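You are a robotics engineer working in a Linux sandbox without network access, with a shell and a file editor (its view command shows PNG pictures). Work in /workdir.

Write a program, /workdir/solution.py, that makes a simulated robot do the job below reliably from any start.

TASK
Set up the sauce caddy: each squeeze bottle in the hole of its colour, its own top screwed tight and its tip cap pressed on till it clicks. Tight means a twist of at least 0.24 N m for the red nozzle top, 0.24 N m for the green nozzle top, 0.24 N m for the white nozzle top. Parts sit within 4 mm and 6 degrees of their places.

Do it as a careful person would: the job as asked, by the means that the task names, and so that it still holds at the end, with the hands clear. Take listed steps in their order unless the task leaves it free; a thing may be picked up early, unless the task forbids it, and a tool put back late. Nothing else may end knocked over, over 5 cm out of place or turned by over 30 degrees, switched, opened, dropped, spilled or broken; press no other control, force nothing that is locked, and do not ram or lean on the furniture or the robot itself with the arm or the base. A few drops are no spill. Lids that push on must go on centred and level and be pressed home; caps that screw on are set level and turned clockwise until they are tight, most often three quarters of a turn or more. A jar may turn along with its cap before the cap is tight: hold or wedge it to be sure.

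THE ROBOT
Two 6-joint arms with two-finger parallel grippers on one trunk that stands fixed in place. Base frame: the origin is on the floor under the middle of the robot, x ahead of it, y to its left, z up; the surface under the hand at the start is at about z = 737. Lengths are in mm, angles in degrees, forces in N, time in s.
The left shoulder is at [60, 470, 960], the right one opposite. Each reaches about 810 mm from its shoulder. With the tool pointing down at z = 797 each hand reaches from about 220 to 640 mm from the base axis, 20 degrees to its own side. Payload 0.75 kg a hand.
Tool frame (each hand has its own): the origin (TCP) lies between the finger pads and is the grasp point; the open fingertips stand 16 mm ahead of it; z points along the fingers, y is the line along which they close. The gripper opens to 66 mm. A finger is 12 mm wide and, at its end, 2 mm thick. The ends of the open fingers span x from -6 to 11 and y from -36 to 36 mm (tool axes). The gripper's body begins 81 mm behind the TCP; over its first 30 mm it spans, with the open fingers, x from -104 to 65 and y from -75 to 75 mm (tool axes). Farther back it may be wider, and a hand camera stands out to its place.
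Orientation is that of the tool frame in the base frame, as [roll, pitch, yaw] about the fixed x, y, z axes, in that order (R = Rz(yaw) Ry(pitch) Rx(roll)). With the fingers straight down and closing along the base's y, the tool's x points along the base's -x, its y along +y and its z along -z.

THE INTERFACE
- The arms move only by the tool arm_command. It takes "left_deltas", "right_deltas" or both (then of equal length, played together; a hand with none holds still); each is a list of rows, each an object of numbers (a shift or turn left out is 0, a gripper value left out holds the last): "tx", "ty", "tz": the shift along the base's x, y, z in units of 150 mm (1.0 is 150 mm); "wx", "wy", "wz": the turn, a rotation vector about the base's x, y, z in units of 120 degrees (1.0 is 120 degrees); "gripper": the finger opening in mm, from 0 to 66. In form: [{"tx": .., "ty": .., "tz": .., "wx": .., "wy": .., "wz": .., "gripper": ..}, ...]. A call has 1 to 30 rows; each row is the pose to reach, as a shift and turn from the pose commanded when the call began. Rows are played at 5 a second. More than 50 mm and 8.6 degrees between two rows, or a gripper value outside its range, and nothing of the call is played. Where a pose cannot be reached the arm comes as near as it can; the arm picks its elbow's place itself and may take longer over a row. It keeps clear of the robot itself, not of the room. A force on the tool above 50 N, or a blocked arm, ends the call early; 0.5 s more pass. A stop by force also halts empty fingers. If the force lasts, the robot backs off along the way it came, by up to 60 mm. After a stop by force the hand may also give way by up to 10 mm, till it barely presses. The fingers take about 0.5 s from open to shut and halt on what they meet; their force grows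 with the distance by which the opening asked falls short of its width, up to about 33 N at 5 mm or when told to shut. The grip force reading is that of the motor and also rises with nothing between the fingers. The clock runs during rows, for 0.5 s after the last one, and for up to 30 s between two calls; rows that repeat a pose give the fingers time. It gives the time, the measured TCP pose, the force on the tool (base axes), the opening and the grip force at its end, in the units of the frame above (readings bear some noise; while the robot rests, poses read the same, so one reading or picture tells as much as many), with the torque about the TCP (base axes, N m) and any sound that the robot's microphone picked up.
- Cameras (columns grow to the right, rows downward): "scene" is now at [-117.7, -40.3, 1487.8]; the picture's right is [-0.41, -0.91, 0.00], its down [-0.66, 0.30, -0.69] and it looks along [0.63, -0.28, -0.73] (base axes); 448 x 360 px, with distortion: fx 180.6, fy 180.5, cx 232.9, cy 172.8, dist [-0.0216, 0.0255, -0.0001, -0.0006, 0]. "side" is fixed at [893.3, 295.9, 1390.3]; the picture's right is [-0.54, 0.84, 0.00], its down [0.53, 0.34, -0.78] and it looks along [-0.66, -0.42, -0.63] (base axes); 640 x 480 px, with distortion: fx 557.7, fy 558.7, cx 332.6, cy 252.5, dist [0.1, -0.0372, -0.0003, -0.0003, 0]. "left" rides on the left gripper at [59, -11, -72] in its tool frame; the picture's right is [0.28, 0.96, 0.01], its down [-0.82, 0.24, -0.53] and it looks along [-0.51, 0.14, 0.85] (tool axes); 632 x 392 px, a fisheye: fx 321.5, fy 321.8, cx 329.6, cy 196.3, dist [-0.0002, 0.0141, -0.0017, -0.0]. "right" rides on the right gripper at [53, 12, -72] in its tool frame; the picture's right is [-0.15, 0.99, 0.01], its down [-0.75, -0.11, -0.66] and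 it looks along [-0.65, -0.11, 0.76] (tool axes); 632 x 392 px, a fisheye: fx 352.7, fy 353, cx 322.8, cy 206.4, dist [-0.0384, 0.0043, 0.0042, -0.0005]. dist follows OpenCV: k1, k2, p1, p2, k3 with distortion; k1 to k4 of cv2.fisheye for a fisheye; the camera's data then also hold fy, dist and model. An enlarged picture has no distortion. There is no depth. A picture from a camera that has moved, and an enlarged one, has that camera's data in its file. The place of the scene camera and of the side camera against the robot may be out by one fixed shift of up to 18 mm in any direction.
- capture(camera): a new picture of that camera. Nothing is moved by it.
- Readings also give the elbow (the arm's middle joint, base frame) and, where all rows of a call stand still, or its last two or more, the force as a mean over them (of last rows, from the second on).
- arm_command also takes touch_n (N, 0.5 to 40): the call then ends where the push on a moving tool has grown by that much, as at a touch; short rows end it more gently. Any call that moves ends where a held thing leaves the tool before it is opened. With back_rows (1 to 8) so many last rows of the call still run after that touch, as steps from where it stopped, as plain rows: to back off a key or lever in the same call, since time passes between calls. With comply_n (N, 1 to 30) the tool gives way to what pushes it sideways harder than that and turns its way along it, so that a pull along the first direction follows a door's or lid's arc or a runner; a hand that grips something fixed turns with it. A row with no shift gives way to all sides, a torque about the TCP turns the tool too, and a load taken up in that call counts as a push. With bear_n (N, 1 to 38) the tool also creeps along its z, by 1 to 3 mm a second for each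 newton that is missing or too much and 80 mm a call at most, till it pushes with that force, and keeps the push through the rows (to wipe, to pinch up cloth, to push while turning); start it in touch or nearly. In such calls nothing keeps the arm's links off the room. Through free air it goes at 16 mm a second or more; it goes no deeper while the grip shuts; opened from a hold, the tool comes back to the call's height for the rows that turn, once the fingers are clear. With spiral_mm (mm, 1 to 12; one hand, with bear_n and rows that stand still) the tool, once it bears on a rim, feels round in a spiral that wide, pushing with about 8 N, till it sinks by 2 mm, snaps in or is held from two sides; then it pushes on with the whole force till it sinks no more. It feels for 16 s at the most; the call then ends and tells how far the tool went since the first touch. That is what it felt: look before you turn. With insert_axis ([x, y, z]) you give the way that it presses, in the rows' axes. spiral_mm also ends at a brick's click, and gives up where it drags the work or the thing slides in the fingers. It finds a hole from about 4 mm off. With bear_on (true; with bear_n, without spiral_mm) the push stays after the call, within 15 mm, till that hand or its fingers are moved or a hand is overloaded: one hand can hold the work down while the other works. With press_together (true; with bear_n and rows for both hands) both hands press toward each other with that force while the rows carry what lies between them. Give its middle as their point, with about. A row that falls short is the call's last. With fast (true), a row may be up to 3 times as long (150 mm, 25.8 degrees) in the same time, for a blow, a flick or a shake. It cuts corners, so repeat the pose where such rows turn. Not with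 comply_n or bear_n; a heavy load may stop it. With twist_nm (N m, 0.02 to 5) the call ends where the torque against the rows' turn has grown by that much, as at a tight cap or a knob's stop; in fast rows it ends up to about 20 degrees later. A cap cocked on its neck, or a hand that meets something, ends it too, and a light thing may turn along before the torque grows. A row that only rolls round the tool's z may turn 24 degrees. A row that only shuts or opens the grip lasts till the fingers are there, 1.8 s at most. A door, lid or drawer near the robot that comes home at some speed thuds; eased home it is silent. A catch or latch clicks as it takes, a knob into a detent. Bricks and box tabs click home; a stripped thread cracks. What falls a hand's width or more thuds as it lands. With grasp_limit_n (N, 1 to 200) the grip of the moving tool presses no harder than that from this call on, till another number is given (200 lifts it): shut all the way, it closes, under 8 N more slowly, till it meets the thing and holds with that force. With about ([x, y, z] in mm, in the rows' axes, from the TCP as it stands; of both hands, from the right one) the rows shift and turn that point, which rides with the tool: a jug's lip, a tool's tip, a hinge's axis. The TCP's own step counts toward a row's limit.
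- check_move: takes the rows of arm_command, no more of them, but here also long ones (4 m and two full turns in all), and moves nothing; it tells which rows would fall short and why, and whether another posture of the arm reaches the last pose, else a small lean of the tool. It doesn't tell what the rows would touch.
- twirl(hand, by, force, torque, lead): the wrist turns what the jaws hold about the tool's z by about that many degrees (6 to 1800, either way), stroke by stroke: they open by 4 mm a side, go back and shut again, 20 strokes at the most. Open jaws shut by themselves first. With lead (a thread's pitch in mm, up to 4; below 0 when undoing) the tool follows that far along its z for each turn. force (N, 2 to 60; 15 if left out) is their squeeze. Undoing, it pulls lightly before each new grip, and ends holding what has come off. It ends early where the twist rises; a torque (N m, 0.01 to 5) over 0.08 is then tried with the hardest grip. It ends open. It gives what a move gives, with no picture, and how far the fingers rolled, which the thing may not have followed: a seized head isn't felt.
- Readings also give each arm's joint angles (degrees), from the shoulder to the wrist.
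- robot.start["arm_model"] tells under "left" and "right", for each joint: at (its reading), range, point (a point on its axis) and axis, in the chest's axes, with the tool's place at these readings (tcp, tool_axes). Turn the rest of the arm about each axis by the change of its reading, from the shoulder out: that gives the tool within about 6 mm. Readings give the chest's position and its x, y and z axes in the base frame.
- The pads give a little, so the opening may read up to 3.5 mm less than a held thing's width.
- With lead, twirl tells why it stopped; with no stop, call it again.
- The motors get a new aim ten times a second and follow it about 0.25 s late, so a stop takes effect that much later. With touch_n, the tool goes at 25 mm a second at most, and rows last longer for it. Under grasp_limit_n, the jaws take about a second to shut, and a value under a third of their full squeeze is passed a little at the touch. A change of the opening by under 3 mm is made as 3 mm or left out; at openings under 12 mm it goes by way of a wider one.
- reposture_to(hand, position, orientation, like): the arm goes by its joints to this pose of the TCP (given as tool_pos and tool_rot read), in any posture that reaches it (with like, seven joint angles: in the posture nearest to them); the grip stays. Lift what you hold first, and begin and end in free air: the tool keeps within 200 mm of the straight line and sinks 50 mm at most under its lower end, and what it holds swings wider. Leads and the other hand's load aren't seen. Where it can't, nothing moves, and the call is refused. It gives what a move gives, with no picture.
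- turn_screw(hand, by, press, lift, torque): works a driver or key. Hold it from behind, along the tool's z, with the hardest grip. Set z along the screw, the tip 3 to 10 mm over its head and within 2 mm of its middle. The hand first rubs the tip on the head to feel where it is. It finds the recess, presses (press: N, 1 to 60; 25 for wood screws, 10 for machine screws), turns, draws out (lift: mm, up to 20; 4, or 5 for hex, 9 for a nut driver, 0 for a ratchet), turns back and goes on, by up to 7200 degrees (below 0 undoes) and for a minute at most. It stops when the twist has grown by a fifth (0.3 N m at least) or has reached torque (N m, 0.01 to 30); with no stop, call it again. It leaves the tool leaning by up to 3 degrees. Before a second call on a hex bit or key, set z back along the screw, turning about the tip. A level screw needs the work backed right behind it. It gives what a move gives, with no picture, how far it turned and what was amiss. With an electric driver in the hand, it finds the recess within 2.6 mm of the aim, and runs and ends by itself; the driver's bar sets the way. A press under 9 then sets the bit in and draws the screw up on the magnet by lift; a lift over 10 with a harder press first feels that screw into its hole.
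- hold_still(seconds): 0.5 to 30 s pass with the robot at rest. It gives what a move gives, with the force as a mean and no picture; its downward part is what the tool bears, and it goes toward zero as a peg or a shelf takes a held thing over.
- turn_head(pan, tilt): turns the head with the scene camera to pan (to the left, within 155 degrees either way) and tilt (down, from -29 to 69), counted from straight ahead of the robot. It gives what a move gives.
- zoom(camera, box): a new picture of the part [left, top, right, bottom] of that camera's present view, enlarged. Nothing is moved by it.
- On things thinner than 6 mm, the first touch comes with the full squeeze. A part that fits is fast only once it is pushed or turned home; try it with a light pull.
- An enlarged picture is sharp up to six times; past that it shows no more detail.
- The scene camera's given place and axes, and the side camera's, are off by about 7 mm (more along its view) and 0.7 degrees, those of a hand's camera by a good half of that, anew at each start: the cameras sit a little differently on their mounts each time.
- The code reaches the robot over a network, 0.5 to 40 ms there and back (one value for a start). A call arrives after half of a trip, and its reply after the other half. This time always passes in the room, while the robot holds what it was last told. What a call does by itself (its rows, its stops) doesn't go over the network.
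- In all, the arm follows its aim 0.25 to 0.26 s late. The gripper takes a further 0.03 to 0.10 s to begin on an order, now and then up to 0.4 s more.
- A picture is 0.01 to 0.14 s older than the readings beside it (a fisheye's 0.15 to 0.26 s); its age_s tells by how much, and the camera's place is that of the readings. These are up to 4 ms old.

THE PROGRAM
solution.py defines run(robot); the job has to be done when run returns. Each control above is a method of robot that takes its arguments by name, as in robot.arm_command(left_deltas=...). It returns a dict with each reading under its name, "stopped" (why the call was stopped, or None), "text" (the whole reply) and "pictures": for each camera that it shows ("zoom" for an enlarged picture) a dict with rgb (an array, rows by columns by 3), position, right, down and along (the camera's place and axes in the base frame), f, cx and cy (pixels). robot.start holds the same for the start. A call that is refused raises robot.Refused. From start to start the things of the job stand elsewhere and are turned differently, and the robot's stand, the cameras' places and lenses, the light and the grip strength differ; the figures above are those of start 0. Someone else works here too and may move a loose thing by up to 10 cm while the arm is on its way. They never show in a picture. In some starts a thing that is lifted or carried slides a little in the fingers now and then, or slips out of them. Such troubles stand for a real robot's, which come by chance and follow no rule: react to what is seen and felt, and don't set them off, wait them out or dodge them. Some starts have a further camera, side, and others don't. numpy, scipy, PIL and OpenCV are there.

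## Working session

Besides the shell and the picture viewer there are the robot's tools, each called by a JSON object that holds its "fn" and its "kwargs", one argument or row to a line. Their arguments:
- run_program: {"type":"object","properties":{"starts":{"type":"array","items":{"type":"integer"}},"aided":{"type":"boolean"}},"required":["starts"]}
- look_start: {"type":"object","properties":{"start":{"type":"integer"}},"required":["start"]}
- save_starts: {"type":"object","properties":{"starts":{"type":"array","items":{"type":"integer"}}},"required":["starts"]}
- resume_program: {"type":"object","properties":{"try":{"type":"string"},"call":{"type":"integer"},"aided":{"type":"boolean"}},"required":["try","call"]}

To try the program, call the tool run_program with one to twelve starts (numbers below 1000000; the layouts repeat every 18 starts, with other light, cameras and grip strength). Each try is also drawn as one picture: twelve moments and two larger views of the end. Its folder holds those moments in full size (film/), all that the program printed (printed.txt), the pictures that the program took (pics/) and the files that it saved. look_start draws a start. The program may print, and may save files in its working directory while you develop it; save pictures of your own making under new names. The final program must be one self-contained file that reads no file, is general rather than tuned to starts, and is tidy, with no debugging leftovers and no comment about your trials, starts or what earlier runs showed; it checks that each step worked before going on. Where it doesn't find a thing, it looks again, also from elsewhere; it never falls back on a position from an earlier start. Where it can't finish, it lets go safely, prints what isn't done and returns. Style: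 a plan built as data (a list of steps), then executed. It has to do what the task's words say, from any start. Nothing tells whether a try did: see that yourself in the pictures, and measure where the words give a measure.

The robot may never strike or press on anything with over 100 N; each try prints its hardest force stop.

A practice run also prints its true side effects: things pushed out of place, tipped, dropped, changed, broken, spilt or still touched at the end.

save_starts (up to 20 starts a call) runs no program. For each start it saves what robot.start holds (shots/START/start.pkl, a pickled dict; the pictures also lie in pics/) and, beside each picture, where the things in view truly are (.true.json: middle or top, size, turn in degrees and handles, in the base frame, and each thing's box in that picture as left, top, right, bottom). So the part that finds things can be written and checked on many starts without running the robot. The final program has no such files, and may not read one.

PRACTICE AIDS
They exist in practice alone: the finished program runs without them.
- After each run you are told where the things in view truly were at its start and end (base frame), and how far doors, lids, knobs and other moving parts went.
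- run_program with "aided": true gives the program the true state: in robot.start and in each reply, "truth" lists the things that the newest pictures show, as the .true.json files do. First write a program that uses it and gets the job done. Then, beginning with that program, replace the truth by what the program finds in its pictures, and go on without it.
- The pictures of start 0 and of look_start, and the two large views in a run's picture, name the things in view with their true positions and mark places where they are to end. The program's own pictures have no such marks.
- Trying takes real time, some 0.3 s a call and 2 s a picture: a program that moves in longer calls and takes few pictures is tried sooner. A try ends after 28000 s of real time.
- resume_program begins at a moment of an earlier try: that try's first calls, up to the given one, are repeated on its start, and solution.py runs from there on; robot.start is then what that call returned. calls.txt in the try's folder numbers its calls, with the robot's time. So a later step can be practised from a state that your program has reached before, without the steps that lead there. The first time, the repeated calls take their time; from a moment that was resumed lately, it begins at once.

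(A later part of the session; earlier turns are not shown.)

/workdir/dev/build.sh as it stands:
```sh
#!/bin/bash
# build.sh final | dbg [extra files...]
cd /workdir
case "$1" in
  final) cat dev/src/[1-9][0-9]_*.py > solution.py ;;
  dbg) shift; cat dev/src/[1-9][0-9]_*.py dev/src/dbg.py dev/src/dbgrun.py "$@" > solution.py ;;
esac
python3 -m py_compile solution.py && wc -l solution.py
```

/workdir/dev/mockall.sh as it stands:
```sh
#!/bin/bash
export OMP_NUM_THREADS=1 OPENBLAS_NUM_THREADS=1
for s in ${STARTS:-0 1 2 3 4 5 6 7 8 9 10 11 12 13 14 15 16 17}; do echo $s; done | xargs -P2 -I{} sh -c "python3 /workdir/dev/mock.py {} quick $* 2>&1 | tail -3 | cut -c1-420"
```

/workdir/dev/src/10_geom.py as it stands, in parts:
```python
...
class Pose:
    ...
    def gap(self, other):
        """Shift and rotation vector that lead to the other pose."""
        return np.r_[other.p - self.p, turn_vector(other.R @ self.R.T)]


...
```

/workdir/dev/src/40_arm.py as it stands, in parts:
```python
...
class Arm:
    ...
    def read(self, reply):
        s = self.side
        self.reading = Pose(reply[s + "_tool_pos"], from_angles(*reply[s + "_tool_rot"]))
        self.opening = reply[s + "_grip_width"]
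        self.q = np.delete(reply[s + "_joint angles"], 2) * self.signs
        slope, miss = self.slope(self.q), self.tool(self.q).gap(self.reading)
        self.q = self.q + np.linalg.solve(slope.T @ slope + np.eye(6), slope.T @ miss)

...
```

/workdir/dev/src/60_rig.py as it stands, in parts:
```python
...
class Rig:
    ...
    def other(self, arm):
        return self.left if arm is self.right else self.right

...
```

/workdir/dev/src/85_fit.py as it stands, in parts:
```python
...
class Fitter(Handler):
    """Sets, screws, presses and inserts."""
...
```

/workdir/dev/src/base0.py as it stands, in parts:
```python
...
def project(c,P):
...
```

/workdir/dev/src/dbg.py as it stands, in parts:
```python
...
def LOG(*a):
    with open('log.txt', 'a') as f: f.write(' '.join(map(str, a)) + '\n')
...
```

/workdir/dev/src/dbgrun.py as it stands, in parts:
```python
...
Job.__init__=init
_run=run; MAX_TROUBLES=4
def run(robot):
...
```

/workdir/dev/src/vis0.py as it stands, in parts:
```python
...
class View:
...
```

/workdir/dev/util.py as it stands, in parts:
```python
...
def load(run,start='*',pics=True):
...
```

```bash
cd /workdir; ls runs/026_start10 | grep -v '^v' ; grep -v "settle\|checkpoint\|travel\|^        err\| ok 0\." runs/026_start10/log.txt | cut -c1-170 | awk '/#33[0-9] /{f=1} f' | head -150
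```

```text
calls.txt
ck_10.txt
ck_102.txt
ck_135.txt
ck_207.txt
ck_240.txt
ck_285.txt
ck_302.txt
ck_315.txt
ck_339.txt
ck_381.txt
ck_387.txt
ck_40.txt
ck_409.txt
ck_421.txt
ck_444.txt
ck_459.txt
ck_46.txt
ck_488.txt
ck_578.txt
ck_591.txt
ck_86.txt
film.png
fits.pkl
log.txt
printed.txt
solution.py
  #334 arm_command None ['heard: snap']
  #335 t520 push -> F 24 clicks 1
  #339 t522 sits_on -> True green cap [ 0.2 -0.2 36.5] lean 0.5 (<37.7)
== #339 t522 put the green bottle into its hole
  #341 t530 let_go green bottle at [-36.5 -65.8  -0.6] lean 0.3 q[-64.  55.  90. -32. -55.  17.]
  #344 t533 take green bottle right c8 q[ 37.  35.  92.  53.  46. -99.] tilt 40
  #358 t568 take -> width 51.7
  #360 t569 check_hold -> green bottle slid 0.5 mid [12.4  0.1 14.5] ax [-0.63 -0.   -0.77] w51.7
  #363 t575 check_hold -> green bottle slid 3.5 mid [11.8 -0.1 14.9] ax [-0.62  0.01 -0.79] w51.7
  #366 t578 check_hold -> green bottle slid 3.8 mid [12.2  0.1 14.5] ax [-0.64 -0.   -0.77] w51.7
  #370 t583 check_hold -> green bottle slid 0.4 mid [12.3  0.2 14.5] ax [-0.64 -0.   -0.77] w51.7
  #375 t591 trace short by [ 0.5 -1.1 -1.4  0.1  0.6 -0.1] F [-15.0, -10.9, -0.5] hole [ -1.    0.3 -12.6] lean 0.7
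  #376 t591 check_hold -> green bottle slid 0.3 mid [12.4  0.1 14.6] ax [-0.64 -0.   -0.77] w51.7
  #377 t593 let_go green bottle at [-0.3  8.4  6.8] lean 0.3 q[ 36.  50.  61.  32.  38. -54.]
== #381 t596 prepare the red top and cap
  #384 t602 inspect -> red top [ 302. -307.  773.] ax [0. 0. 1.]
  #387 t607 inspect -> red cap [ 501. -439.  757.] ax [-0.05  1.   -0.04]
== #387 t607 stand the red bottle at a work place
  #387 t607 take red bottle left c5 q[ -30.   38.   85.   50.   54. -100.] tilt 41
  #399 t634 take -> width 52.0
  #401 t635 check_hold -> red bottle slid 2.0 mid [22.8 -0.2 23.6] ax [-0.63 -0.01 -0.78] w52.0
  #404 t642 check_hold -> red bottle slid 0.9 mid [22.8 -0.2 23.4] ax [-0.63 -0.01 -0.77] w52.0
  #406 t645 let_go red bottle at [-38.  -65.7   1. ] lean 0.0 q[-66.  51.  59.  39.  52. -75.]
== #409 t648 hold the red bottle
== #409 t648 trouble: the red bottle can't be held where it stands
== #421 t660 stand the red bottle at a work place
  #421 t660 take red bottle right c4 q[36. 40. 80. 45. 64. 73.] tilt 40
  #433 t685 take -> width 51.0
  #435 t686 check_hold -> red bottle slid 4.0 mid [-19.6   0.4  25.1] ax [ 0.64 -0.03 -0.76] w51.0
  #438 t692 check_hold -> red bottle slid 0.4 mid [-19.7   0.5  25.2] ax [ 0.64 -0.03 -0.76] w51.0
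  #441 t696 let_go red bottle at [-102.7 -187.8   -0.2] lean 0.5 q[ 28.  24. 110.  44.  61.  57.]
== #444 t699 hold the red bottle
  #444 t699 take red bottle left c3 q[-66.  64.  69.   6. -38.  -4.] tilt 86
  #458 t727 take -> width 50.3
  #459 t727 check_hold -> red bottle slid 1.1 mid [ 9.2 -0.3 -0.3] ax [-1.   0.  -0.1] w50.3
== #459 t727 set the red top on
  #459 t727 take red top right c29 q[ 33.  17. 134.  -0.  29.  83.] tilt 0
  #467 t743 take -> width 44.5
  #469 t744 check_hold -> red top slid 2.3 mid [ 3.   0.2 -6. ] ax [ 0.    0.01 -1.  ] w44.5
  #471 t749 check_hold -> red top slid 0.1 mid [ 3.   0.2 -6. ] ax [ 0.    0.01 -1.  ] w44.5
  #474 t751 check_hold -> red top slid 0.1 mid [ 3.   0.2 -6. ] ax [ 0.    0.01 -1.  ] w44.5
  #483 t764 trace short by [-0.9 -0.9 -2.3 -0.2  0.   0. ] F [1.2, 2.4, 8.1] 
  #484 t764 check_hold -> red top slid 0.4 mid [ 2.9  0.2 -6. ] ax [-0.    0.01 -1.  ] w44.5
  #484 t764 sits_on -> True red top [  0.1  -0.3 126.5] lean 0.5 (<129.0)
  #484 t764 sits_on -> True red top [  0.1  -0.3 126.5] lean 0.5 (<126.5)
  #484 t764 let_go red top at [  0.1  -0.3 126.5] lean 0.5 q[ 46.  14. 106.  -1.  59.  74.]
  #488 t767 sits_on -> True red top [  0.2  -0.4 126.8] lean 0.5 (<130.0)
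== #488 t767 screw the red top tight
     roll 160 got 159.8 Tz 0.07 other 0.02 Fz 1
  #500 t789 stroke -> twist 0.00 q5 41 h 125.1
     roll 160 got 159.8 Tz 0.07 other -0.08 Fz 0
  #512 t807 stroke -> twist 0.00 q5 40 h 123.5
     roll 160 got 159.4 Tz 0.15 other -0.02 Fz 1
  #521 t820 stroke -> twist 0.00 q5 41 h 121.6
     roll 160 got 155.2 Tz 1.20 other -1.05 Fz 0
  #533 t837 stroke -> twist 0.00 q5 40 h 119.9
    v141 #535 right red top FAIL 0.73 n176 s9.8 moved [-2.   3.9  0.9  7.4  1.2 16.6] d89 0.2s
    v143 #537 right red bottle FAIL 0.31 n73 s-1.0 moved [-0.   5.6  1.1  2.2  0.4 12.3] d154 0.2s
  #543 arm_command stopped in row 9 (right hand): the held thing left the tool; the commanded pose is now the measured one ['stopped in row 9 (right hand): the held thing
     roll 160 got 122.4 Tz -0.03 other -0.09 Fz 3
     roll 4 got 3.6 Tz 0.02 other -0.05 Fz 1
     roll 4 got 3.8 Tz 0.06 other 0.04 Fz -2
     roll 4 got 4.5 Tz 0.01 other -0.01 Fz 2
     roll 4 got 3.8 Tz 0.02 other -0.05 Fz 0
     roll 4 got 4.2 Tz 0.01 other -0.07 Fz 2
     roll 4 got 4.1 Tz 0.00 other -0.08 Fz 1
     roll 4 got 4.4 Tz -0.03 other -0.01 Fz 2
     roll 4 got 4.2 Tz 0.02 other -0.04 Fz 0
     roll 4 got 3.2 Tz 0.06 other 0.00 Fz -2
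     roll 4 got 4.5 Tz -0.03 other -0.02 Fz 2
     roll 4 got 4.1 Tz -0.03 other 0.00 Fz 1
     roll 4 got 4.6 Tz 0.02 other 0.01 Fz 1
     roll 4 got 3.4 Tz 0.06 other 0.01 Fz -1
     roll 4 got 4.2 Tz 0.07 other -0.04 Fz 2
     roll 4 got 3.9 Tz 0.09 other -0.07 Fz 1
  #560 t869 stroke -> twist 0.09 q5 65 h 119.2
    v144 #562 right red top FAIL 0.39 n168 s-1.0 moved [ 2.5  4.8  0.7  2.3 -0.5  4.1] d104 0.2s
    v145 #563 right red top FAIL 0.41 n141 s-1.0 moved [  2.2   8.2  -4.1  -5.5   4.8 -10.7] d109 0.2s
== #563 t872 trouble: the red top is not where it should be
  #578 t894 seek -> red bottle False False False
  #578 t894 seek -> red top False False False
    v151 #578 scene white cap FAIL 0.46 n104 s7.6 moved [ 6.5  4.1  4.6  1.  -1.4  2.4] d879 0.0s
  #578 t894 seek -> white cap False False False
== #578 t894 find the red parts
  #580 t908 seek -> red bottle False False False
    v152 #583 left red bottle FAIL 0.00 n0 s-1.0 moved [-19.8  -3.6  -7.    0.    0.    0. ] d520 0.0s
  #583 t914 seek -> red bottle True [ 546. -236.  776.] err [ 138.2 -397.8 -229.3] tilt 69/90.0
  #586 t925 seek -> red top False False False
  #588 t930 seek -> red top False False False
    v153 #591 left red top FAIL 0.00 n0 s-1.0 moved [-20.7  -2.1  -2.5   0.    0.    0. ] d422 0.0s
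  #591 t943 seek -> red top True [ 481. -145.  764.] err [ -15.8 -229.3 -273.4] tilt 80/123.0
== #591 t943 prepare the red top and cap
    v154 #595 right red top FAIL 0.40 n150 s-1.0 moved [-0.6  8.4  1.1  0.2  0.   0.1] d214 0.1s
== #595 t956 trouble: the red top is not where it should be
```

```bash
cd /workdir; (dev/mockall.sh > dev/mock_a.txt 2>&1; dev/mockall.sh flip > dev/mock_b.txt 2>&1) > /dev/null 2>&1 &
sleep 1; echo started
```

```text
started
```

```bash
cd /workdir; awk '/#521 /{f=1} /#563 t872/{f=0} f' runs/026_start10/log.txt | cut -c1-260 | grep -v "roll 4 got"; cat runs/026_start10/printed.txt | tail -30; sed -n 525,546p runs/026_start10/calls.txt | cut -c1-220; ls runs/026_start10/v1*
```

```text
  #521 t820 stroke -> twist 0.00 q5 41 h 121.6
    v139 #523 right red top ok 0.78 n188 s0.6 moved [ 0.2 -0.4  0.1  0.4  0.2  0.1] d88 0.2s
        err [-1.2  0.6  1.2] tilt 1/0.6
    v140 #524 right red bottle ok 0.88 n62 s0.5 moved [-0.2 -0.   0.1 -0.2  0.1 -6.2] d157 0.2s
        err [-2.5  0.9  0.1] tilt 1/1.1
    settle right (0.7, 1.5, 1.0) [-0.8 -2.1 -2.8] -> [-0.  -0.4  1.   0.9 -0.6 -0.2] in 4 miss 1.4
     roll 160 got 155.2 Tz 1.20 other -1.05 Fz 0
  #533 t837 stroke -> twist 0.00 q5 40 h 119.9
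    v141 #535 right red top FAIL 0.73 n176 s9.8 moved [-2.   3.9  0.9  7.4  1.2 16.6] d89 0.2s
        err [ 0.5 -3.3  0.2] tilt 7/0.5
    v142 #536 right red top ok 0.72 n176 s3.3 moved [-2.   4.   0.9  7.4  1.8  7.8] d89 0.2s
        err [-1.4  0.4  1.1] tilt 7/7.1
    v143 #537 right red bottle FAIL 0.31 n73 s-1.0 moved [-0.   5.6  1.1  2.2  0.4 12.3] d154 0.2s
        err [  2.8 -12.5  -0.1] tilt 7/0.6
    settle right (0.7, 1.5, 1.0) [-3.7  1.1 -0.8] -> [ 0.  -0.2  0.3 -0.7  0.4  0.1] in 3 miss 0.8
  #543 arm_command stopped in row 9 (right hand): the held thing left the tool; the commanded pose is now the measured one ['stopped in row 9 (right hand): the held thing left the tool; the commanded pose is now the measured one']
     roll 160 got 122.4 Tz -0.03 other -0.09 Fz 3
  #560 t869 stroke -> twist 0.09 q5 65 h 119.2
    v144 #562 right red top FAIL 0.39 n168 s-1.0 moved [ 2.5  4.8  0.7  2.3 -0.5  4.1] d104 0.2s
        err [ 12.5 -34.4  -4.9] tilt 2/8.5
    v145 #563 right red top FAIL 0.41 n141 s-1.0 moved [  2.2   8.2  -4.1  -5.5   4.8 -10.7] d109 0.2s
        err [ 12.5 -34.4  -4.9] tilt 2/8.5
#268 t411 trouble: the green cap doesn't click
#409 t648 trouble: the red bottle can't be held where it stands
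#563 t872 trouble: the red top is not where it should be
#595 t956 trouble: the red top is not where it should be
gave up
525 824.5 s arm_command
526 826.0 s arm_command
527 827.6 s arm_command
528 829.3 s arm_command
529 830.2 s arm_command
530 831.9 s arm_command
531 834.8 s arm_command
532 835.9 s arm_command
533 836.8 s arm_command
534 839.0 s arm_command
535 839.0 s zoom
536 839.2 s zoom
537 839.5 s zoom
538 841.0 s arm_command
539 842.7 s arm_command
540 844.3 s arm_command
541 845.2 s arm_command
542 846.3 s arm_command
543 850.0 s arm_command
544 851.1 s arm_command
545 852.3 s arm_command
546 853.4 s arm_command
runs/026_start10/v100.jpg
runs/026_start10/v101.jpg
runs/026_start10/v102.jpg
runs/026_start10/v103.jpg
runs/026_start10/v104.jpg
runs/026_start10/v105.jpg
runs/026_start10/v106.jpg
runs/026_start10/v107.jpg
runs/026_start10/v108.jpg
runs/026_start10/v109.jpg
runs/026_start10/v110.jpg
runs/026_start10/v111.jpg
runs/026_start10/v112.jpg
runs/026_start10/v113.jpg
runs/026_start10/v114.jpg
runs/026_start10/v115.jpg
runs/026_start10/v116.jpg
runs/026_start10/v117.jpg
runs/026_start10/v118.jpg
runs/026_start10/v119.jpg
runs/026_start10/v120.jpg
runs/026_start10/v121.jpg
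runs/026_start10/v122.jpg
runs/026_start10/v123.jpg
runs/026_start10/v124.jpg
runs/026_start10/v125.jpg
runs/026_start10/v126.jpg
runs/026_start10/v127.jpg
runs/026_start10/v128.jpg
runs/026_start10/v129.jpg
runs/026_start10/v130.jpg
runs/026_start10/v131.jpg
runs/026_start10/v132.jpg
runs/026_start10/v133.jpg
runs/026_start10/v134.jpg
runs/026_start10/v135.jpg
runs/026_start10/v136.jpg
runs/026_start10/v137.jpg
runs/026_start10/v138.jpg
runs/026_start10/v139.jpg
runs/026_start10/v140.jpg
runs/026_start10/v141.jpg
runs/026_start10/v142.jpg
runs/026_start10/v143.jpg
runs/026_start10/v144.jpg
runs/026_start10/v145.jpg
runs/026_start10/v146.jpg
runs/026_start10/v147.jpg
runs/026_start10/v148.jpg
runs/026_start10/v149.jpg
runs/026_start10/v150.jpg
runs/026_start10/v151.jpg
runs/026_start10/v152.jpg
runs/026_start10/v153.jpg
runs/026_start10/v154.jpg
```

View /workdir/runs/026_start10/film.png

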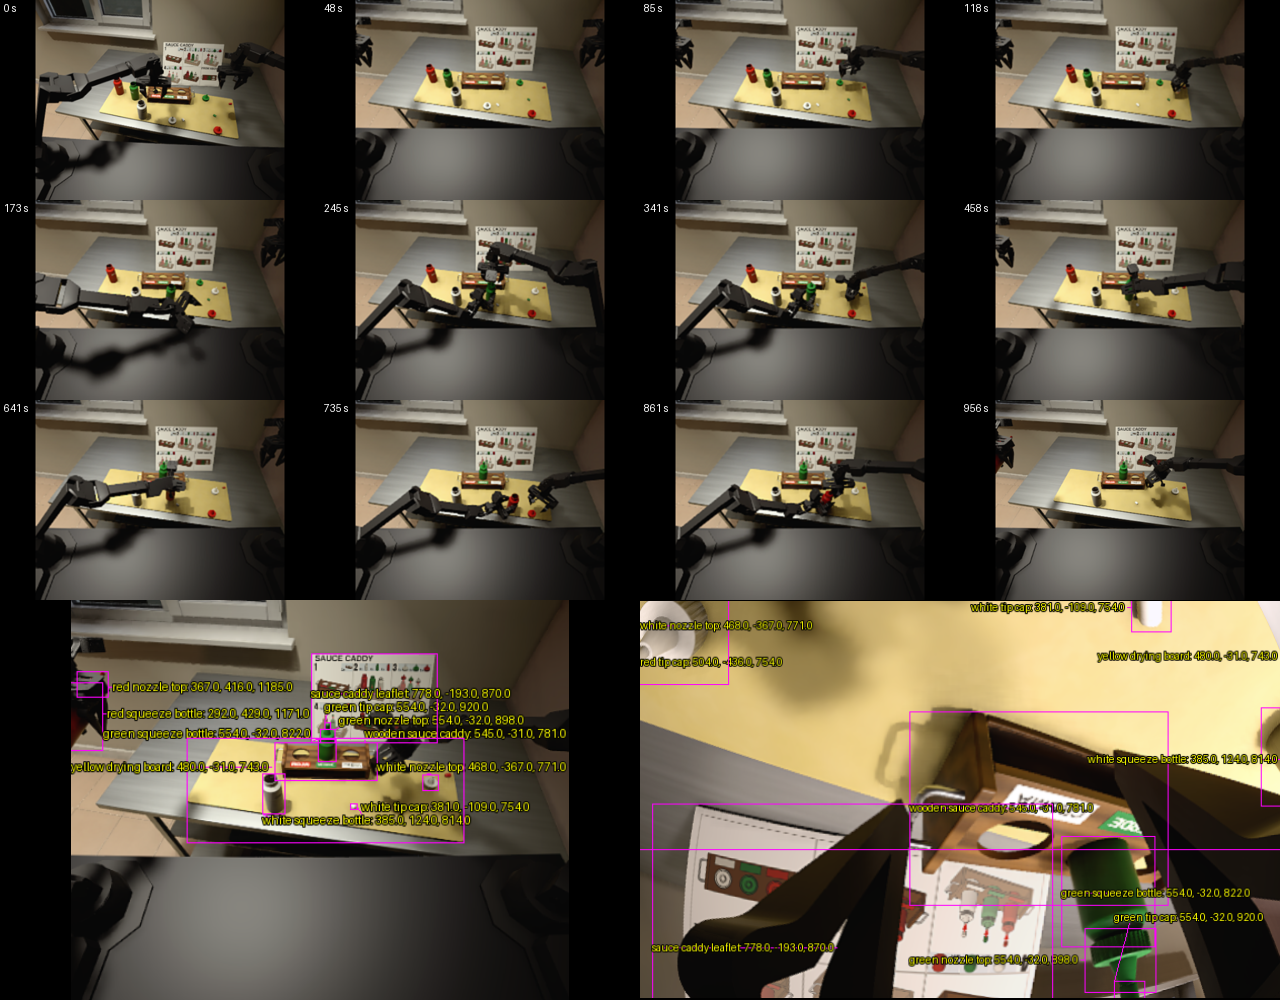

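```bash
cd /workdir; awk '/== #135 /{f=1} /== #285 /{f=0} f' runs/026_start10/log.txt | cut -c1-200 | grep -v "roll 4 got"
```

```text
== #135 t241 screw the green top tight
checkpoint 135
  #137 t245 travel -> right [  49.   37.   61.   -0.   82. -120.]
    v051 #138 right green top ok 0.76 n196 s0.9 moved [ 0.3  0.8 -0.4  0.2 -0.  -6.7] d110 0.3s
        err [-1.3 -0.7  2.8] tilt 0/0.2
    v052 #139 right green bottle ok 0.84 n63 s0.8 moved [-0.3 -0.1  0.5  0.1  0.3 -0.3] d187 0.2s
        err [-1.5 -0.2  0.2] tilt 0/0.2
    settle right (0.7, 1.5, 1.0) [ 0.5  1.  -1.7] -> [-1.3 -0.8  2.3 -0.   0.3 -0.1] in 4 miss 2.7
     roll 160 got 159.8 Tz 0.06 other -0.12 Fz -0
  #149 t261 stroke -> twist 0.00 q5 42 h 125.3
    v053 #151 right green top ok 0.72 n188 s0.4 moved [ 0.  -0.5 -0.   0.2  0.1  3.1] d88 0.2s
        err [-1.8 -0.3  2. ] tilt 0/0.2
    v054 #152 right green bottle ok 0.83 n62 s0.5 moved [-0.1 -0.1  0.3 -0.   0.2  0.1] d160 0.2s
        err [-2.2  0.1  0.3] tilt 0/0.3
    settle right (0.7, 1.5, 1.0) [ 0.2 -0.4 -2.3] -> [-2.  -0.4 -5.9 -0.3  0.7 -0. ] in 4 miss 5.0
     roll 160 got 159.5 Tz 0.08 other -0.01 Fz 5
  #161 t277 stroke -> twist 0.00 q5 40 h 123.5
    v055 #163 right green top ok 0.70 n188 s0.6 moved [ 0.5 -0.1 -0.2  0.3  0.2  3.5] d91 0.2s
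        err [-1.5 -0.8  2.5] tilt 1/0.4
    v056 #164 right green bottle ok 0.83 n68 s0.5 moved [-0.1 -0.   0.3  0.1  0.2  0. ] d161 0.2s
        err [-1.6 -0.5  0.7] tilt 1/0.8
    settle right (0.7, 1.5, 1.0) [-0.3  3.7 -3.8] -> [0.8 0.6 3.  0.2 0.2 0. ] in 4 miss 2.4
  #171 arm_command stopped in row 8 (right hand): the torque grew by the amount asked; the commanded pose is now the measured one ['stopped in row 8 (right hand): the torque grew by the amount asked; 
     roll 160 got 100.5 Tz -0.10 other 0.05 Fz 5
  #188 t310 stroke -> twist 0.03 q5 41 h 121.5
    v057 #190 right green top ok 0.76 n192 s1.4 moved [-1.1  0.9  0.1 -0.6 -0.7  1.4] d101 0.3s
        err [-1.1 -0.5  2.7] tilt 1/1.2
    v058 #191 right green bottle ok 0.86 n63 s0.9 moved [ 0.2 -0.3  0.1 -0.4 -0.3 -0.7] d171 0.2s
        err [-1.3  0.2  0.7] tilt 1/1.1
    settle right (0.7, 1.5, 1.0) [-0.7 -1.7 -3.8] -> [ 0.2  0.6 -0.2  0.  -0.3  0.4] in 3 miss 1.0
  #198 arm_command stopped in row 6 (right hand): the torque grew by the amount asked; the commanded pose is now the measured one ['stopped in row 6 (right hand): the torque grew by the amount asked; 
     roll 160 got 55.8 Tz -0.29 other 0.31 Fz -0
  #203 t329 stroke -> twist 0.86 q5 -53 h 120.8
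    v059 #205 right green top ok 0.69 n188 s0.8 moved [-0.2  0.9  0.1 -0.2  0.1  0.1] d91 0.2s
        err [-1.1 -0.   2.9] tilt 2/1.5
    v060 #206 right green bottle ok 0.81 n63 s0.9 moved [-0.3  0.1 -0.8  0.1 -0.1  2.5] d160 0.2s
        err [-1.8 -0.   0.4] tilt 2/1.4
  #207 t332 sits_on -> True green top [ -0.1  -0.4 121.1] lean 0.5 (<121.2)
== #207 t332 set the green cap on
checkpoint 207
  #207 t332 take green cap right c35 q[ 25.  27. 113.  -0.  40. -32.] tilt 0
  #209 t339 travel -> right [ 25.  22. 113.  -0.  45. -32.]
    v061 #210 right green cap ok 0.67 n118 s0.8 moved [-1.3  0.6 -0.2  0.1  0.   0. ] d128 0.1s
        err [-3.6 -1.8  2.6] tilt 90/90.3
    settle right (1.0, 1.2, 1.5) [-0.5  4.1 -1.4] -> [-0.   0.2 -0.3 -0.1  0.9 -0. ] in 4 miss 0.7
  #217 t349 take -> width 13.3
    v062 #219 right green cap ok 0.63 n80 s0.6 moved [-0.3  0.7  0.1  1.1 -0.6  0.6] d98 0.1s
        err [-3.7 -1.9  2. ] tilt 90/89.5
  #219 t351 check_hold -> green cap slid 2.1 mid [ 2.8 -0.   9.5] ax [-1.    0.01 -0.01] w13.3
  #220 t356 travel -> right [ 49.  21. 128.  -0. -57.  -0.]
    v063 #221 right green cap ok 0.71 n80 s0.7 moved [-0.2 -0.1 -0.  -0.4  1.3 -0. ] d97 0.1s
        err [-3.8 -1.5  0.6] tilt 3/3.3
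  #221 t356 check_hold -> green cap slid 1.7 mid [2.8 0.1 9.4] ax [-1.   -0.    0.01] w13.3
    v064 #222 right green top ok 0.78 n86 s1.7 moved [-2.1  0.2  0.8  0.   0.1  0.5] d83 0.2s
        err [-1.8 -0.4  1.3] tilt 2/1.5
    v065 #224 right green cap ok 0.71 n80 s0.0 moved [-0.  -0.  -0.  -0.  -0.1 -2.2] d97 0.2s
        err [-2.  -1.7 -0.6] tilt 1/1.1
  #224 t358 check_hold -> green cap slid 0.0 mid [2.8 0.1 9.4] ax [-1.   -0.    0.01] w13.3
    v066 #225 right green top ok 0.72 n98 s2.0 moved [ 0.2 -0.1  0.   0.8  0.  -0.1] d80 0.1s
        err [-1.6 -0.6  1.2] tilt 2/1.1
    settle right (0.5, 1.5, 1.5) [-0.4 -1.3 -7.5] -> [-0.  -0.1  1.9 -0.2  0.2  0.3] in 8 miss 1.3
  #234 t371 trace short by [ 0.4  0.2 -5.8 -0.6  0.7 -0. ] F [-3.5, -4.2, 5.3] 
    v067 #235 right green cap ok 0.77 n59 s0.1 moved [ 0.   0.   0.1  0.  -0.1  0. ] d98 0.2s
        err [-2.7 -2.4 -0.5] tilt 0/0.4
  #235 t371 check_hold -> green cap slid 0.2 mid [2.8 0.  9.5] ax [-1. -0.  0.] w13.3
  #235 t371 sits_on -> True green cap [-0.2  0.6 42.2] lean 1.1 (<44.0)
  #235 t371 sits_on -> False green cap [-0.2  0.6 42.2] lean 1.1 (<38.2)
  #236 t373 let_go green cap at [-0.1  0.6 37.3] lean 0.1 q[ 50.  28. 128.  -1. -67.   1.]
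    v068 #239 right green top ok 0.76 n91 s2.4 moved [-0.7 -1.   0.4  0.3 -0.5 -1.1] d112 0.1s
        err [-1.5 -1.6  1.2] tilt 2/1.0
    v069 #240 right green cap ok 0.80 n91 s0.6 moved [ 0.3  0.3 -0.  -0.9  0.1 -2.1] d119 0.2s
        err [-2.5 -1.9 -0.7] tilt 2/1.9
  #240 t375 sits_on -> True green cap [ 0.3  0.1 36.9] lean 0.9 (<45.0)
== #240 t375 press the green cap home
checkpoint 240
  #243 t385 travel -> right [50. 38. 50. -1. 94.  0.]
    v070 #244 right green top ok 0.78 n130 s1.1 moved [ 0.   0.6  1.1 -0.2 -0.  -3.6] d156 0.2s
        err [-1.4 -1.2  1.7] tilt 2/1.1
    v071 #245 right green cap ok 0.70 n102 s1.2 moved [ 0.1  0.3  0.7  0.3 -0.   3.9] d135 0.1s
        err [-2.2 -1.1  0.1] tilt 2/1.8
    settle right (1, 1.5, 1.5) [ 0.6  0.3 -1.7] -> [ 0.6 -0.1  0.2  0.1 -0.4  0.4] in 6 miss 0.7
  #264 t408 push -> F 36 clicks 0
    v072 #267 right green top ok 0.80 n126 s1.3 moved [-0.1 -0.3  1.  -0.7 -0.7 14.7] d162 0.2s
        err [-2.5 -1.1  1.8] tilt 1/1.1
    v073 #268 right green cap ok 0.71 n96 s1.0 moved [ 0.7 -0.6  0.4  0.3  0.4 -3.5] d141 0.1s
        err [-1.8 -0.7  1.5] tilt 1/1.2
  #268 t411 sits_on -> False green cap [-0.2 -0.7 37.4] lean 0.7 (<36.5)
== #268 t411 trouble: the green cap doesn't click
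  #271 t420 travel -> right [  9. -21.  97.   0. 103.  -1.]
  #271 t420 let_go green bottle at [-38.4 -74.6   0.3] lean 1.3 q[-65.  56.  88. -32. -55.  16.]
  #274 arm_command None ["left hand out of reach, approached as far as the arm can: row 21 (row 21: the arm can't take that pose from this posture; short by 14.0 mm and 2.0 degrees)"]
  #275 arm_command None ["left hand out of reach, approached as far as the arm can: row 1 (row 1: the arm can't take that pose from this posture; short by 24.0 mm and 3.0 degrees)"]
  #277 t433 travel -> left [ -9. -21.  97.  -0. 103.   1.]
    v074 #285 scene caddy ok 0.79 n280 s0.6 moved [-1.6  0.3  1.8  0.1  0.3  0.1] d950 0.1s
    v075 #285 scene red bottle ok 0.75 n220 s0.4 moved [ 1.6  0.8 -1.1  0.1  0.   0.5] d1016 0.1s
    v076 #285 scene green bottle ok 0.75 n100 s0.9 moved [ 0.5 -2.7 -2.9  0.2 -0.2  0.1] d852 0.1s
    v077 #285 scene white bottle ok 0.67 n218 s0.3 moved [ 1.1  0.4 -1.4 -0.1  0.1  0.4] d847 0.1s
    v078 #285 scene red top ok 0.74 n202 s0.3 moved [ 0.8 -0.5 -1.2  0.3 -0.3 -0.1] d882 0.1s
    v079 #285 scene white top ok 0.68 n196 s0.3 moved [-0.5 -0.3  0.  -0.1  0.1  0. ] d991 0.1s
    v080 #285 scene red cap ok 0.59 n104 s1.0 moved [-1.3  0.1  0.2 -2.7  1.7 -0.7] d1048 0.0s
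    v081 #285 scene green cap ok 0.74 n104 s1.0 moved [ 0.2  0.4 -0.2 -2.2  0.8 -3. ] d773 0.1s
    v082 #285 scene white cap ok 0.56 n104 s1.4 moved [-0.4  1.1 -0.6 -2.7  1.3  0.7] d880 0.0s
```

```bash
cd /workdir; awk '/== #302 /{f=1} /== #339 /{f=0} f' runs/026_start10/log.txt | cut -c1-420 | grep -v "roll 4 got"
```

```text
== #302 t464 hold the green bottle
checkpoint 302
  #302 t464 take green bottle left c18 q[-65.  55.  90. -31. -55.  18.] tilt 86
  #303 t471 travel -> right [  9. -21.  97.   0. 103.  -1.]
  #306 arm_command None ["left hand out of reach, approached as far as the arm can: row 14 (row 14: the arm would meet the robot's body; short by 7.0 mm and 1.0 degrees)", 'the left forearm leant on something, up to 6 N']
  #307 arm_command None ['the left forearm leant on something, up to 10 N']
  #307 t484 travel -> left [-69.  49. 106. -33. -64.  14.]
    v087 #308 left green bottle ok 0.72 n81 s3.9 moved [ 2.3  2.8 -7.1  0.6  0.3  0.3] d141 0.1s
        err [-0.5  0.3 -3.4] tilt 0/0.4
    settle left (1.0, 1.2, 1.5) [ 4.2 -1.7  2.1] -> [-0.6 -0.3 -0.  -0.1 -0.1 -0. ] in 3 miss 0.7
  #314 t492 take -> width 50.3
    v088 #315 left green bottle ok 0.80 n49 s1.5 moved [-1.3  1.2  2.3 -0.6 -0.2 -1.5] d79 0.1s
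        err [-2.8 -0.4 -1.5] tilt 0/0.4
  #315 t492 check_hold -> green bottle slid 3.1 mid [ 7.3 -0.8 -1.1] ax [-1.    0.01 -0.08] w50.3
== #315 t492 press the green cap home
checkpoint 315
  #317 t499 travel -> right [50. 38. 51.  0. 91.  0.]
    v089 #318 right green top ok 0.79 n134 s2.8 moved [ 2.5 -0.6  3.6  0.5  0.9  0. ] d155 0.3s
        err [-1.8 -0.1  2. ] tilt 0/0.2
    v090 #319 right green cap ok 0.74 n102 s1.2 moved [-0.5  0.7 -0.2 -0.5 -0.8 -3.6] d135 0.2s
        err [-1.8  0.   0.4] tilt 0/0.2
    settle right (1, 1.5, 1.5) [ 0.8  2.2 -3.8] -> [-0.1  0.7  0.8  0.1  0.6 -0.1] in 6 miss 1.0
  #334 arm_command None ['heard: snap']
  #335 t520 push -> F 24 clicks 1
    v091 #338 right green top ok 0.77 n129 s1.0 moved [-0.2 -0.4  0.8 -0.3 -0.8 16.7] d150 0.3s
        err [-2.5 -0.1  2.1] tilt 0/0.6
    v092 #339 right green cap ok 0.73 n96 s0.9 moved [ 0.4  0.  -0.9  0.1  0.4  0.2] d130 0.2s
        err [-2.4 -0.1  1.7] tilt 0/0.1
  #339 t522 sits_on -> True green cap [ 0.2 -0.2 36.5] lean 0.5 (<37.7)
```

```bash
cd /workdir; cat >> dev/src/dbgrun.py <<'EOF'
_push=Fitter.push
def push(s,arm,*a):
    _c=s.command; p0=arm.reading; o=s.other(arm); o0=o.reading
    def c(*a,**k):
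        r=_c(*a,**k); LOG('      push F',r[arm.side+'_force'],'d',p0.gap(arm.reading).round(1),'w',arm.opening,'other',o0.gap(o.reading)[:3].round(1),r[o.side+'_force']); return r
    s.command=c
    try: return _push(s,arm,*a)
    finally: del s.command
Fitter.push=push
EOF
sed -i 's/MAX_TROUBLES=4/MAX_TROUBLES=1/' dev/src/dbgrun.py; dev/build.sh dbg runs/026_start10/ck_240.txt
```

```text
2194 solution.py
```

{"fn": "resume_program", "kwargs": {
  "try": "026_start10",
  "call": 240,
  "aided": true
}}

```text
start 10: the program ran to its end; ended at 537 s after 96 calls; force stops 0; side effects: none; picture: runs/027_start10/film.png
truly, at the start (base frame, mm): wooden sauce caddy middle [545.0, -32.0, 781.0], turned -92.0 degrees; red squeeze bottle middle [576.0, 306.0, 814.0], turned -24.0 degrees; green squeeze bottle middle [534.0, 192.0, 814.0], turned -145.0 degrees; white squeeze bottle middle [385.0, 124.0, 814.0], turned -20.0 degrees; red nozzle top middle [303.0, -308.0, 771.0], turned -36.0 degrees; red tip cap middle [505.0, -436.0, 755.0], turned -83.0 degrees; green nozzle top middle [546.0, -281.0, 771.0], turned 18.0 degrees; green tip cap middle [406.0, -312.0, 755.0], turned -121.0 degrees; white nozzle top middle [357.0, -52.0, 771.0], turned -111.0 degrees; white tip cap middle [369.0, -116.0, 755.0], turned -145.0 degrees; yellow drying board middle [480.0, -31.0, 743.0], turned -100.0 degrees; sauce caddy leaflet middle [778.0, -193.0, 870.0], turned -90.0 degrees
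truly, at the end (base frame, mm): wooden sauce caddy middle [545.0, -33.0, 781.0], turned -91.0 degrees; red squeeze bottle middle [403.0, -67.0, 814.0], turned -79.0 degrees; green squeeze bottle middle [555.0, -32.0, 822.0], turned 174.0 degrees; white squeeze bottle middle [385.0, 124.0, 814.0], turned -20.0 degrees; red nozzle top middle [304.0, -307.0, 771.0], turned -36.0 degrees; red tip cap middle [504.0, -436.0, 754.0], turned -175.0 degrees; green nozzle top middle [555.0, -32.0, 898.0], turned -121.0 degrees; green tip cap middle [555.0, -32.0, 920.0], turned -121.0 degrees; white nozzle top middle [468.0, -367.0, 771.0], turned -142.0 degrees; white tip cap middle [368.0, -114.0, 754.0], turned 124.0 degrees; yellow drying board middle [480.0, -31.0, 743.0], turned -100.0 degrees; sauce caddy leaflet middle [778.0, -193.0, 870.0], turned -90.0 degrees
#336 t537 trouble: the red bottle can't be held where it stands
gave up
```

```bash
cd /workdir; head -40 runs/027_start10/log.txt | cut -c1-220; cat dev/mock_a.txt
```

```text
== #240 t375 press the green cap home
checkpoint 240
  #243 t385 travel -> right [50. 38. 50. -1. 94.  0.]
    v070 #244 right green top ok 0.81 n128 s1.9 moved [-0.1  0.6  1.1 -0.6 -0.9 10.1] d157 0.3s
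        err [-1.7 -1.1  2. ] tilt 2/1.3
    v071 #245 right green cap ok 0.73 n96 s1.5 moved [0.5 0.1 0.8 0.5 0.4 0. ] d137 0.2s
        err [-2.3 -1.1  0.5] tilt 2/1.8
    settle right (1, 1.5, 1.5) [1.2 0.5 0.9] -> [ 1.3 -0.2  0.3  0.5 -0.2 -0. ] in 6 miss 1.4
      push F [-2.1, -2.4, -2.6] d [-0.5 -0.3 -0.1 -0.   0.1  0. ] w 2.0 other [0. 0. 0.] [-0.2, -0.8, 0.6]
      push F [-9.4, -10.8, -3.4] d [-1.2 -1.1 -0.1 -0.2  0.4  0. ] w 2.0 other [-0.3 -0.3  0. ] [0.8, -1.2, 1.3]
      push F [1.1, 0.6, 2.3] d [-1.  -0.6 -0.2 -0.   0.4 -0.1] w 2.0 other [-0.3 -0.3  0. ] [0.1, -0.7, 0.4]
      push F [10.3, 12.6, 14.9] d [-1.1 -0.4 -0.4  0.1  0.4 -0.1] w 2.0 other [-0.3 -0.2 -0.1] [1.5, 0.4, -1.3]
      push F [0.7, 0.6, 11.9] d [-1.6 -0.9 -0.5  0.1  0.7 -0.2] w 2.0 other [-0.5 -0.3 -0.1] [-0.7, -1.1, -1.7]
      push F [2.5, 3.4, 15.5] d [-2.7 -1.1 -0.8 -0.   1.1  0.1] w 2.4 other [-0.9 -0.8 -0.4] [-0.2, 0.2, -3.0]
      push F [7.7, 7.5, 22.9] d [-2.7 -0.9 -0.9  0.1  1.1  0. ] w 2.4 other [-0.9 -0.7 -0.5] [0.2, 0.9, -1.3]
      push F [-4.2, -6.8, 17.4] d [-3.2 -1.5 -1.1 -0.   1.3 -0. ] w 2.4 other [-1.2 -1.  -0.6] [0.5, -0.7, -0.4]
  #263 arm_command None ['heard: snap']
      push F [7.2, 6.0, 26.9] d [-3.  -1.5 -2.   0.1  1.5 -0.1] w 2.4 other [-1.3 -1.  -0.6] [-1.0, 0.3, -0.8]
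      push F [-0.9, -1.0, -4.4] d [ 0.1 -0.9  1.9 -0.1  0.2  0.1] w 2.0 other [-1.  -0.8 -0.4] [-0.2, 0.8, 1.8]
  #264 t409 push -> F 36 clicks 1
    v072 #267 right green top ok 0.80 n127 s0.7 moved [-0.2  0.   0.7 -0.4 -0.3  8.4] d160 0.3s
        err [-2.2 -1.   1.8] tilt 1/1.3
    v073 #268 right green cap ok 0.68 n96 s1.1 moved [ 0.3 -0.4 -1.   0.3  0.2 -7.3] d140 0.2s
        err [-1.8 -0.6  1.2] tilt 1/1.1
  #268 t412 sits_on -> True green cap [-0.  -0.4 36.4] lean 0.9 (<37.7)
== #268 t412 put the green bottle into its hole
checkpoint 268
  #270 t419 travel -> right [  9. -21.  97.   0. 103.  -1.]
  #270 t419 let_go green bottle at [-37.8 -74.8  -0.1] lean 1.4 q[-64.  56.  88. -32. -55.  16.]
    v074 #273 left green bottle ok 0.71 n75 s1.7 moved [-0.3 -0.8 -2.5 -0.1 -0.1 -0.2] d133 0.2s
        err [-1.4 -0.3  2. ] tilt 0/0.1
  #273 t422 take green bottle right c6 q[ 62.  32.  95. -53.  45.  98.] tilt 40
  #275 t438 travel -> left [ -9. -21.  97.  -0. 103.   1.]
  #277 t445 travel -> right [ 67.  24.  98. -49.  52.  96.]
    v075 #278 right green bottle ok 0.70 n103 s2.0 moved [-1.8 -0.4 -3.  -0.2 -1.1  6.9] d166 0.3s
        err [-2.6 -0.7 -0.2] tilt 0/1.2
    settle right (1.0, 1.2, 1.5) [ 2.8 -0.3 -3.2] -> [ 1.1  0.7 -0.  -0.1 -1.3 -0.2] in 6 miss 1.5
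  #287 t458 take -> width 52.4
    v076 #289 right green bottle ok 0.68 n91 s0.5 moved [-0.4 -0.9  0.5 -0.2 -0.1  1.9] d104 0.2s
        err [-1.8 -0.7  0.3] tilt 0/1.4
0  cpu 73s robot 799s calls 406 | shift red cap | shift red top | all three bottles stand in the caddy, closed and capped
1  cpu 73s robot 756s calls 372 | shift green top | all three bottles stand in the caddy, closed and capped
3  cpu 58s robot 746s calls 373 | shift green top | shift white top | all three bottles stand in the caddy, closed and capped
2  cpu 85s robot 762s calls 387 | shift green top | shift red top | shift green cap | all three bottles stand in the caddy, closed and capped
5  cpu 48s robot 816s calls 398 | shift green cap | shift white top | shift red cap | all three bottles stand in the caddy, closed and capped
4  cpu 92s robot 812s calls 394 | shift red top | shift white cap | shift green cap | all three bottles stand in the caddy, closed and capped
6  cpu 74s robot 790s calls 397 | shift green top | shift green cap | shift red cap | all three bottles stand in the caddy, closed and capped
7  cpu 90s robot 755s calls 370 | shift white top | all three bottles stand in the caddy, closed and capped
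8  cpu 73s robot 792s calls 393 | shift white top | shift red top | shift red cap | all three bottles stand in the caddy, closed and capped
9  cpu 72s robot 838s calls 412 | shift red cap | shift white top | all three bottles stand in the caddy, closed and capped
10  cpu 54s robot 730s calls 369 | shift white top | all three bottles stand in the caddy, closed and capped
11  cpu 58s robot 729s calls 366 | shift white top | all three bottles stand in the caddy, closed and capped
12  cpu 62s robot 790s calls 385 | shift red top | shift red cap | all three bottles stand in the caddy, closed and capped
  missing green cap
13  cpu 48s robot 715s calls 356 | shift white top | all three bottles stand in the caddy, closed and capped
15  cpu 56s robot 765s calls 373 | shift green top | all three bottles stand in the caddy, closed and capped
```

```bash
cd /workdir; cat dev/util.py; cat > dev/t_stand.py <<'EOF'
import sys,glob,pickle
for _f in sorted(glob.glob('/workdir/dev/src/[1-9][0-9]_*.py')): exec(open(_f).read())
ims=[]
for s in (0,10):
    st=pickle.load(open(f'/workdir/shots/{s}/start.pkl','rb'))
    for cam in ('side','scene'):
        if cam not in st['pictures']: continue
        v=View(st['pictures'][cam]); k=2
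        im=cv2.resize(np.ascontiguousarray((255*(v.rgb[...,::-1]/255.)**.55).astype(np.uint8)),None,fx=k,fy=k,interpolation=cv2.INTER_CUBIC)
        for x,z,c in ((140,845,(0,255,255)),(140,737,(255,255,0))):
            for p in v.project(np.linspace([x,-800,z],[x,800,z],33)): cv2.circle(im,tuple((p*k+.5).astype(int)),2,c,-1)
        cv2.imwrite(f'/workdir/dev/o_{s}_{cam}.png',im)
EOF
python3 dev/t_stand.py; ls dev/o_*
```

```text
import pickle,sys,glob,time,os
from scipy.optimize import least_squares
for _f in sorted(glob.glob('/workdir/dev/src/[1-8][0-9]_*.py')): exec(compile(open(_f).read(),_f,'exec'))
np.set_printoptions(precision=2,suppress=True,linewidth=200)
def load(run,start='*',pics=True):
    d=glob.glob(f'/workdir/runs/{int(run):03d}_start{start}')[0]; out=[]
    with open(d+'/log.pkl','rb') as f:
        while True:
            try: n,kw,r=pickle.load(f)
            except EOFError: break
            if pics:
                for p in r.get('pictures',{}).values(): p['rgb']=cv2.imdecode(p['rgb'],1)[...,::-1].copy()
            out.append((n,kw,r))
    return out
SG={'left':np.array([-1,1,1,-1,1,-1.]),'right':np.ones(6)}
def rpose(st,h): return Pose(st[h+'_tool_pos'],from_angles(*st[h+'_tool_rot']))
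def rq(st,h): return np.delete(np.array(st[h+'_joint angles']),2)*SG[h]
def tpose(truth,name):
    t=next(t for t in truth if t['name']==name); c=np.array(t['centre'])
    return Pose(c-[0,0,t['size'][2]/2],rz(t['yaw']))
def draw(v,shape,pose,im=None,col=(0,255,255),covers=(),r=8):
    im=np.ascontiguousarray(v.rgb[...,::-1]) if im is None else im
    px=v.trace(shape.contour(pose,v.eye),covers)[1]
    for u in px[v.shows(px)]: cv2.circle(im,(int(round(u[0]*8)),int(round(u[1]*8))),r,col,-1,cv2.LINE_AA,3)
    return im
def label(im,s,y=16): cv2.putText(im,s,(4,y),0,.55,(0,0,0),3); cv2.putText(im,s,(4,y),0,.55,(255,255,0),1); return im
def sheet(ims,cols,w,out='/workdir/dev/m.png'):
    ims=[cv2.resize(a,(w,int(a.shape[0]*w/a.shape[1])),interpolation=cv2.INTER_AREA) for a in ims]; rows=[]
    for i in range(0,len(ims),cols):
        r=ims[i:i+cols]; c=np.zeros((max(a.shape[0] for a in r),w*cols,3),np.uint8)
        for j,a in enumerate(r): c[:a.shape[0],j*w:j*w+w]=a
        rows.append(c)
    cv2.imwrite(out,np.vstack(rows))
def fits(run,start='*'):
    """[(record, View)] of all measured fits of a run"""
    d=glob.glob(f'/workdir/runs/{int(run):03d}_start{start}')[0]; L=load(run,start); out=[]
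    with open(d+'/fits.pkl','rb') as f:
        while True:
            try: out.append(pickle.load(f))
            except EOFError: break
    pics=[i for i,(n,kw,r) in enumerate(L) if n in('zoom','capture')]
    first=min(r['n'] for r in out); calls=[l.split() for l in open(d+'/calls.txt')]; off=len(calls)-(len(L)-1)
    res=[]
    for r in out:
        i=r.get('pn',r['n'])-off; P=L[i][2].get('pictures')
        if P: res.append((r,View(list(P.values())[0],Pose(*r['cam'])),L[i][2]))
    return res
dev/o_0_scene.png
dev/o_0_side.png
dev/o_10_scene.png
dev/o_10_side.png
```

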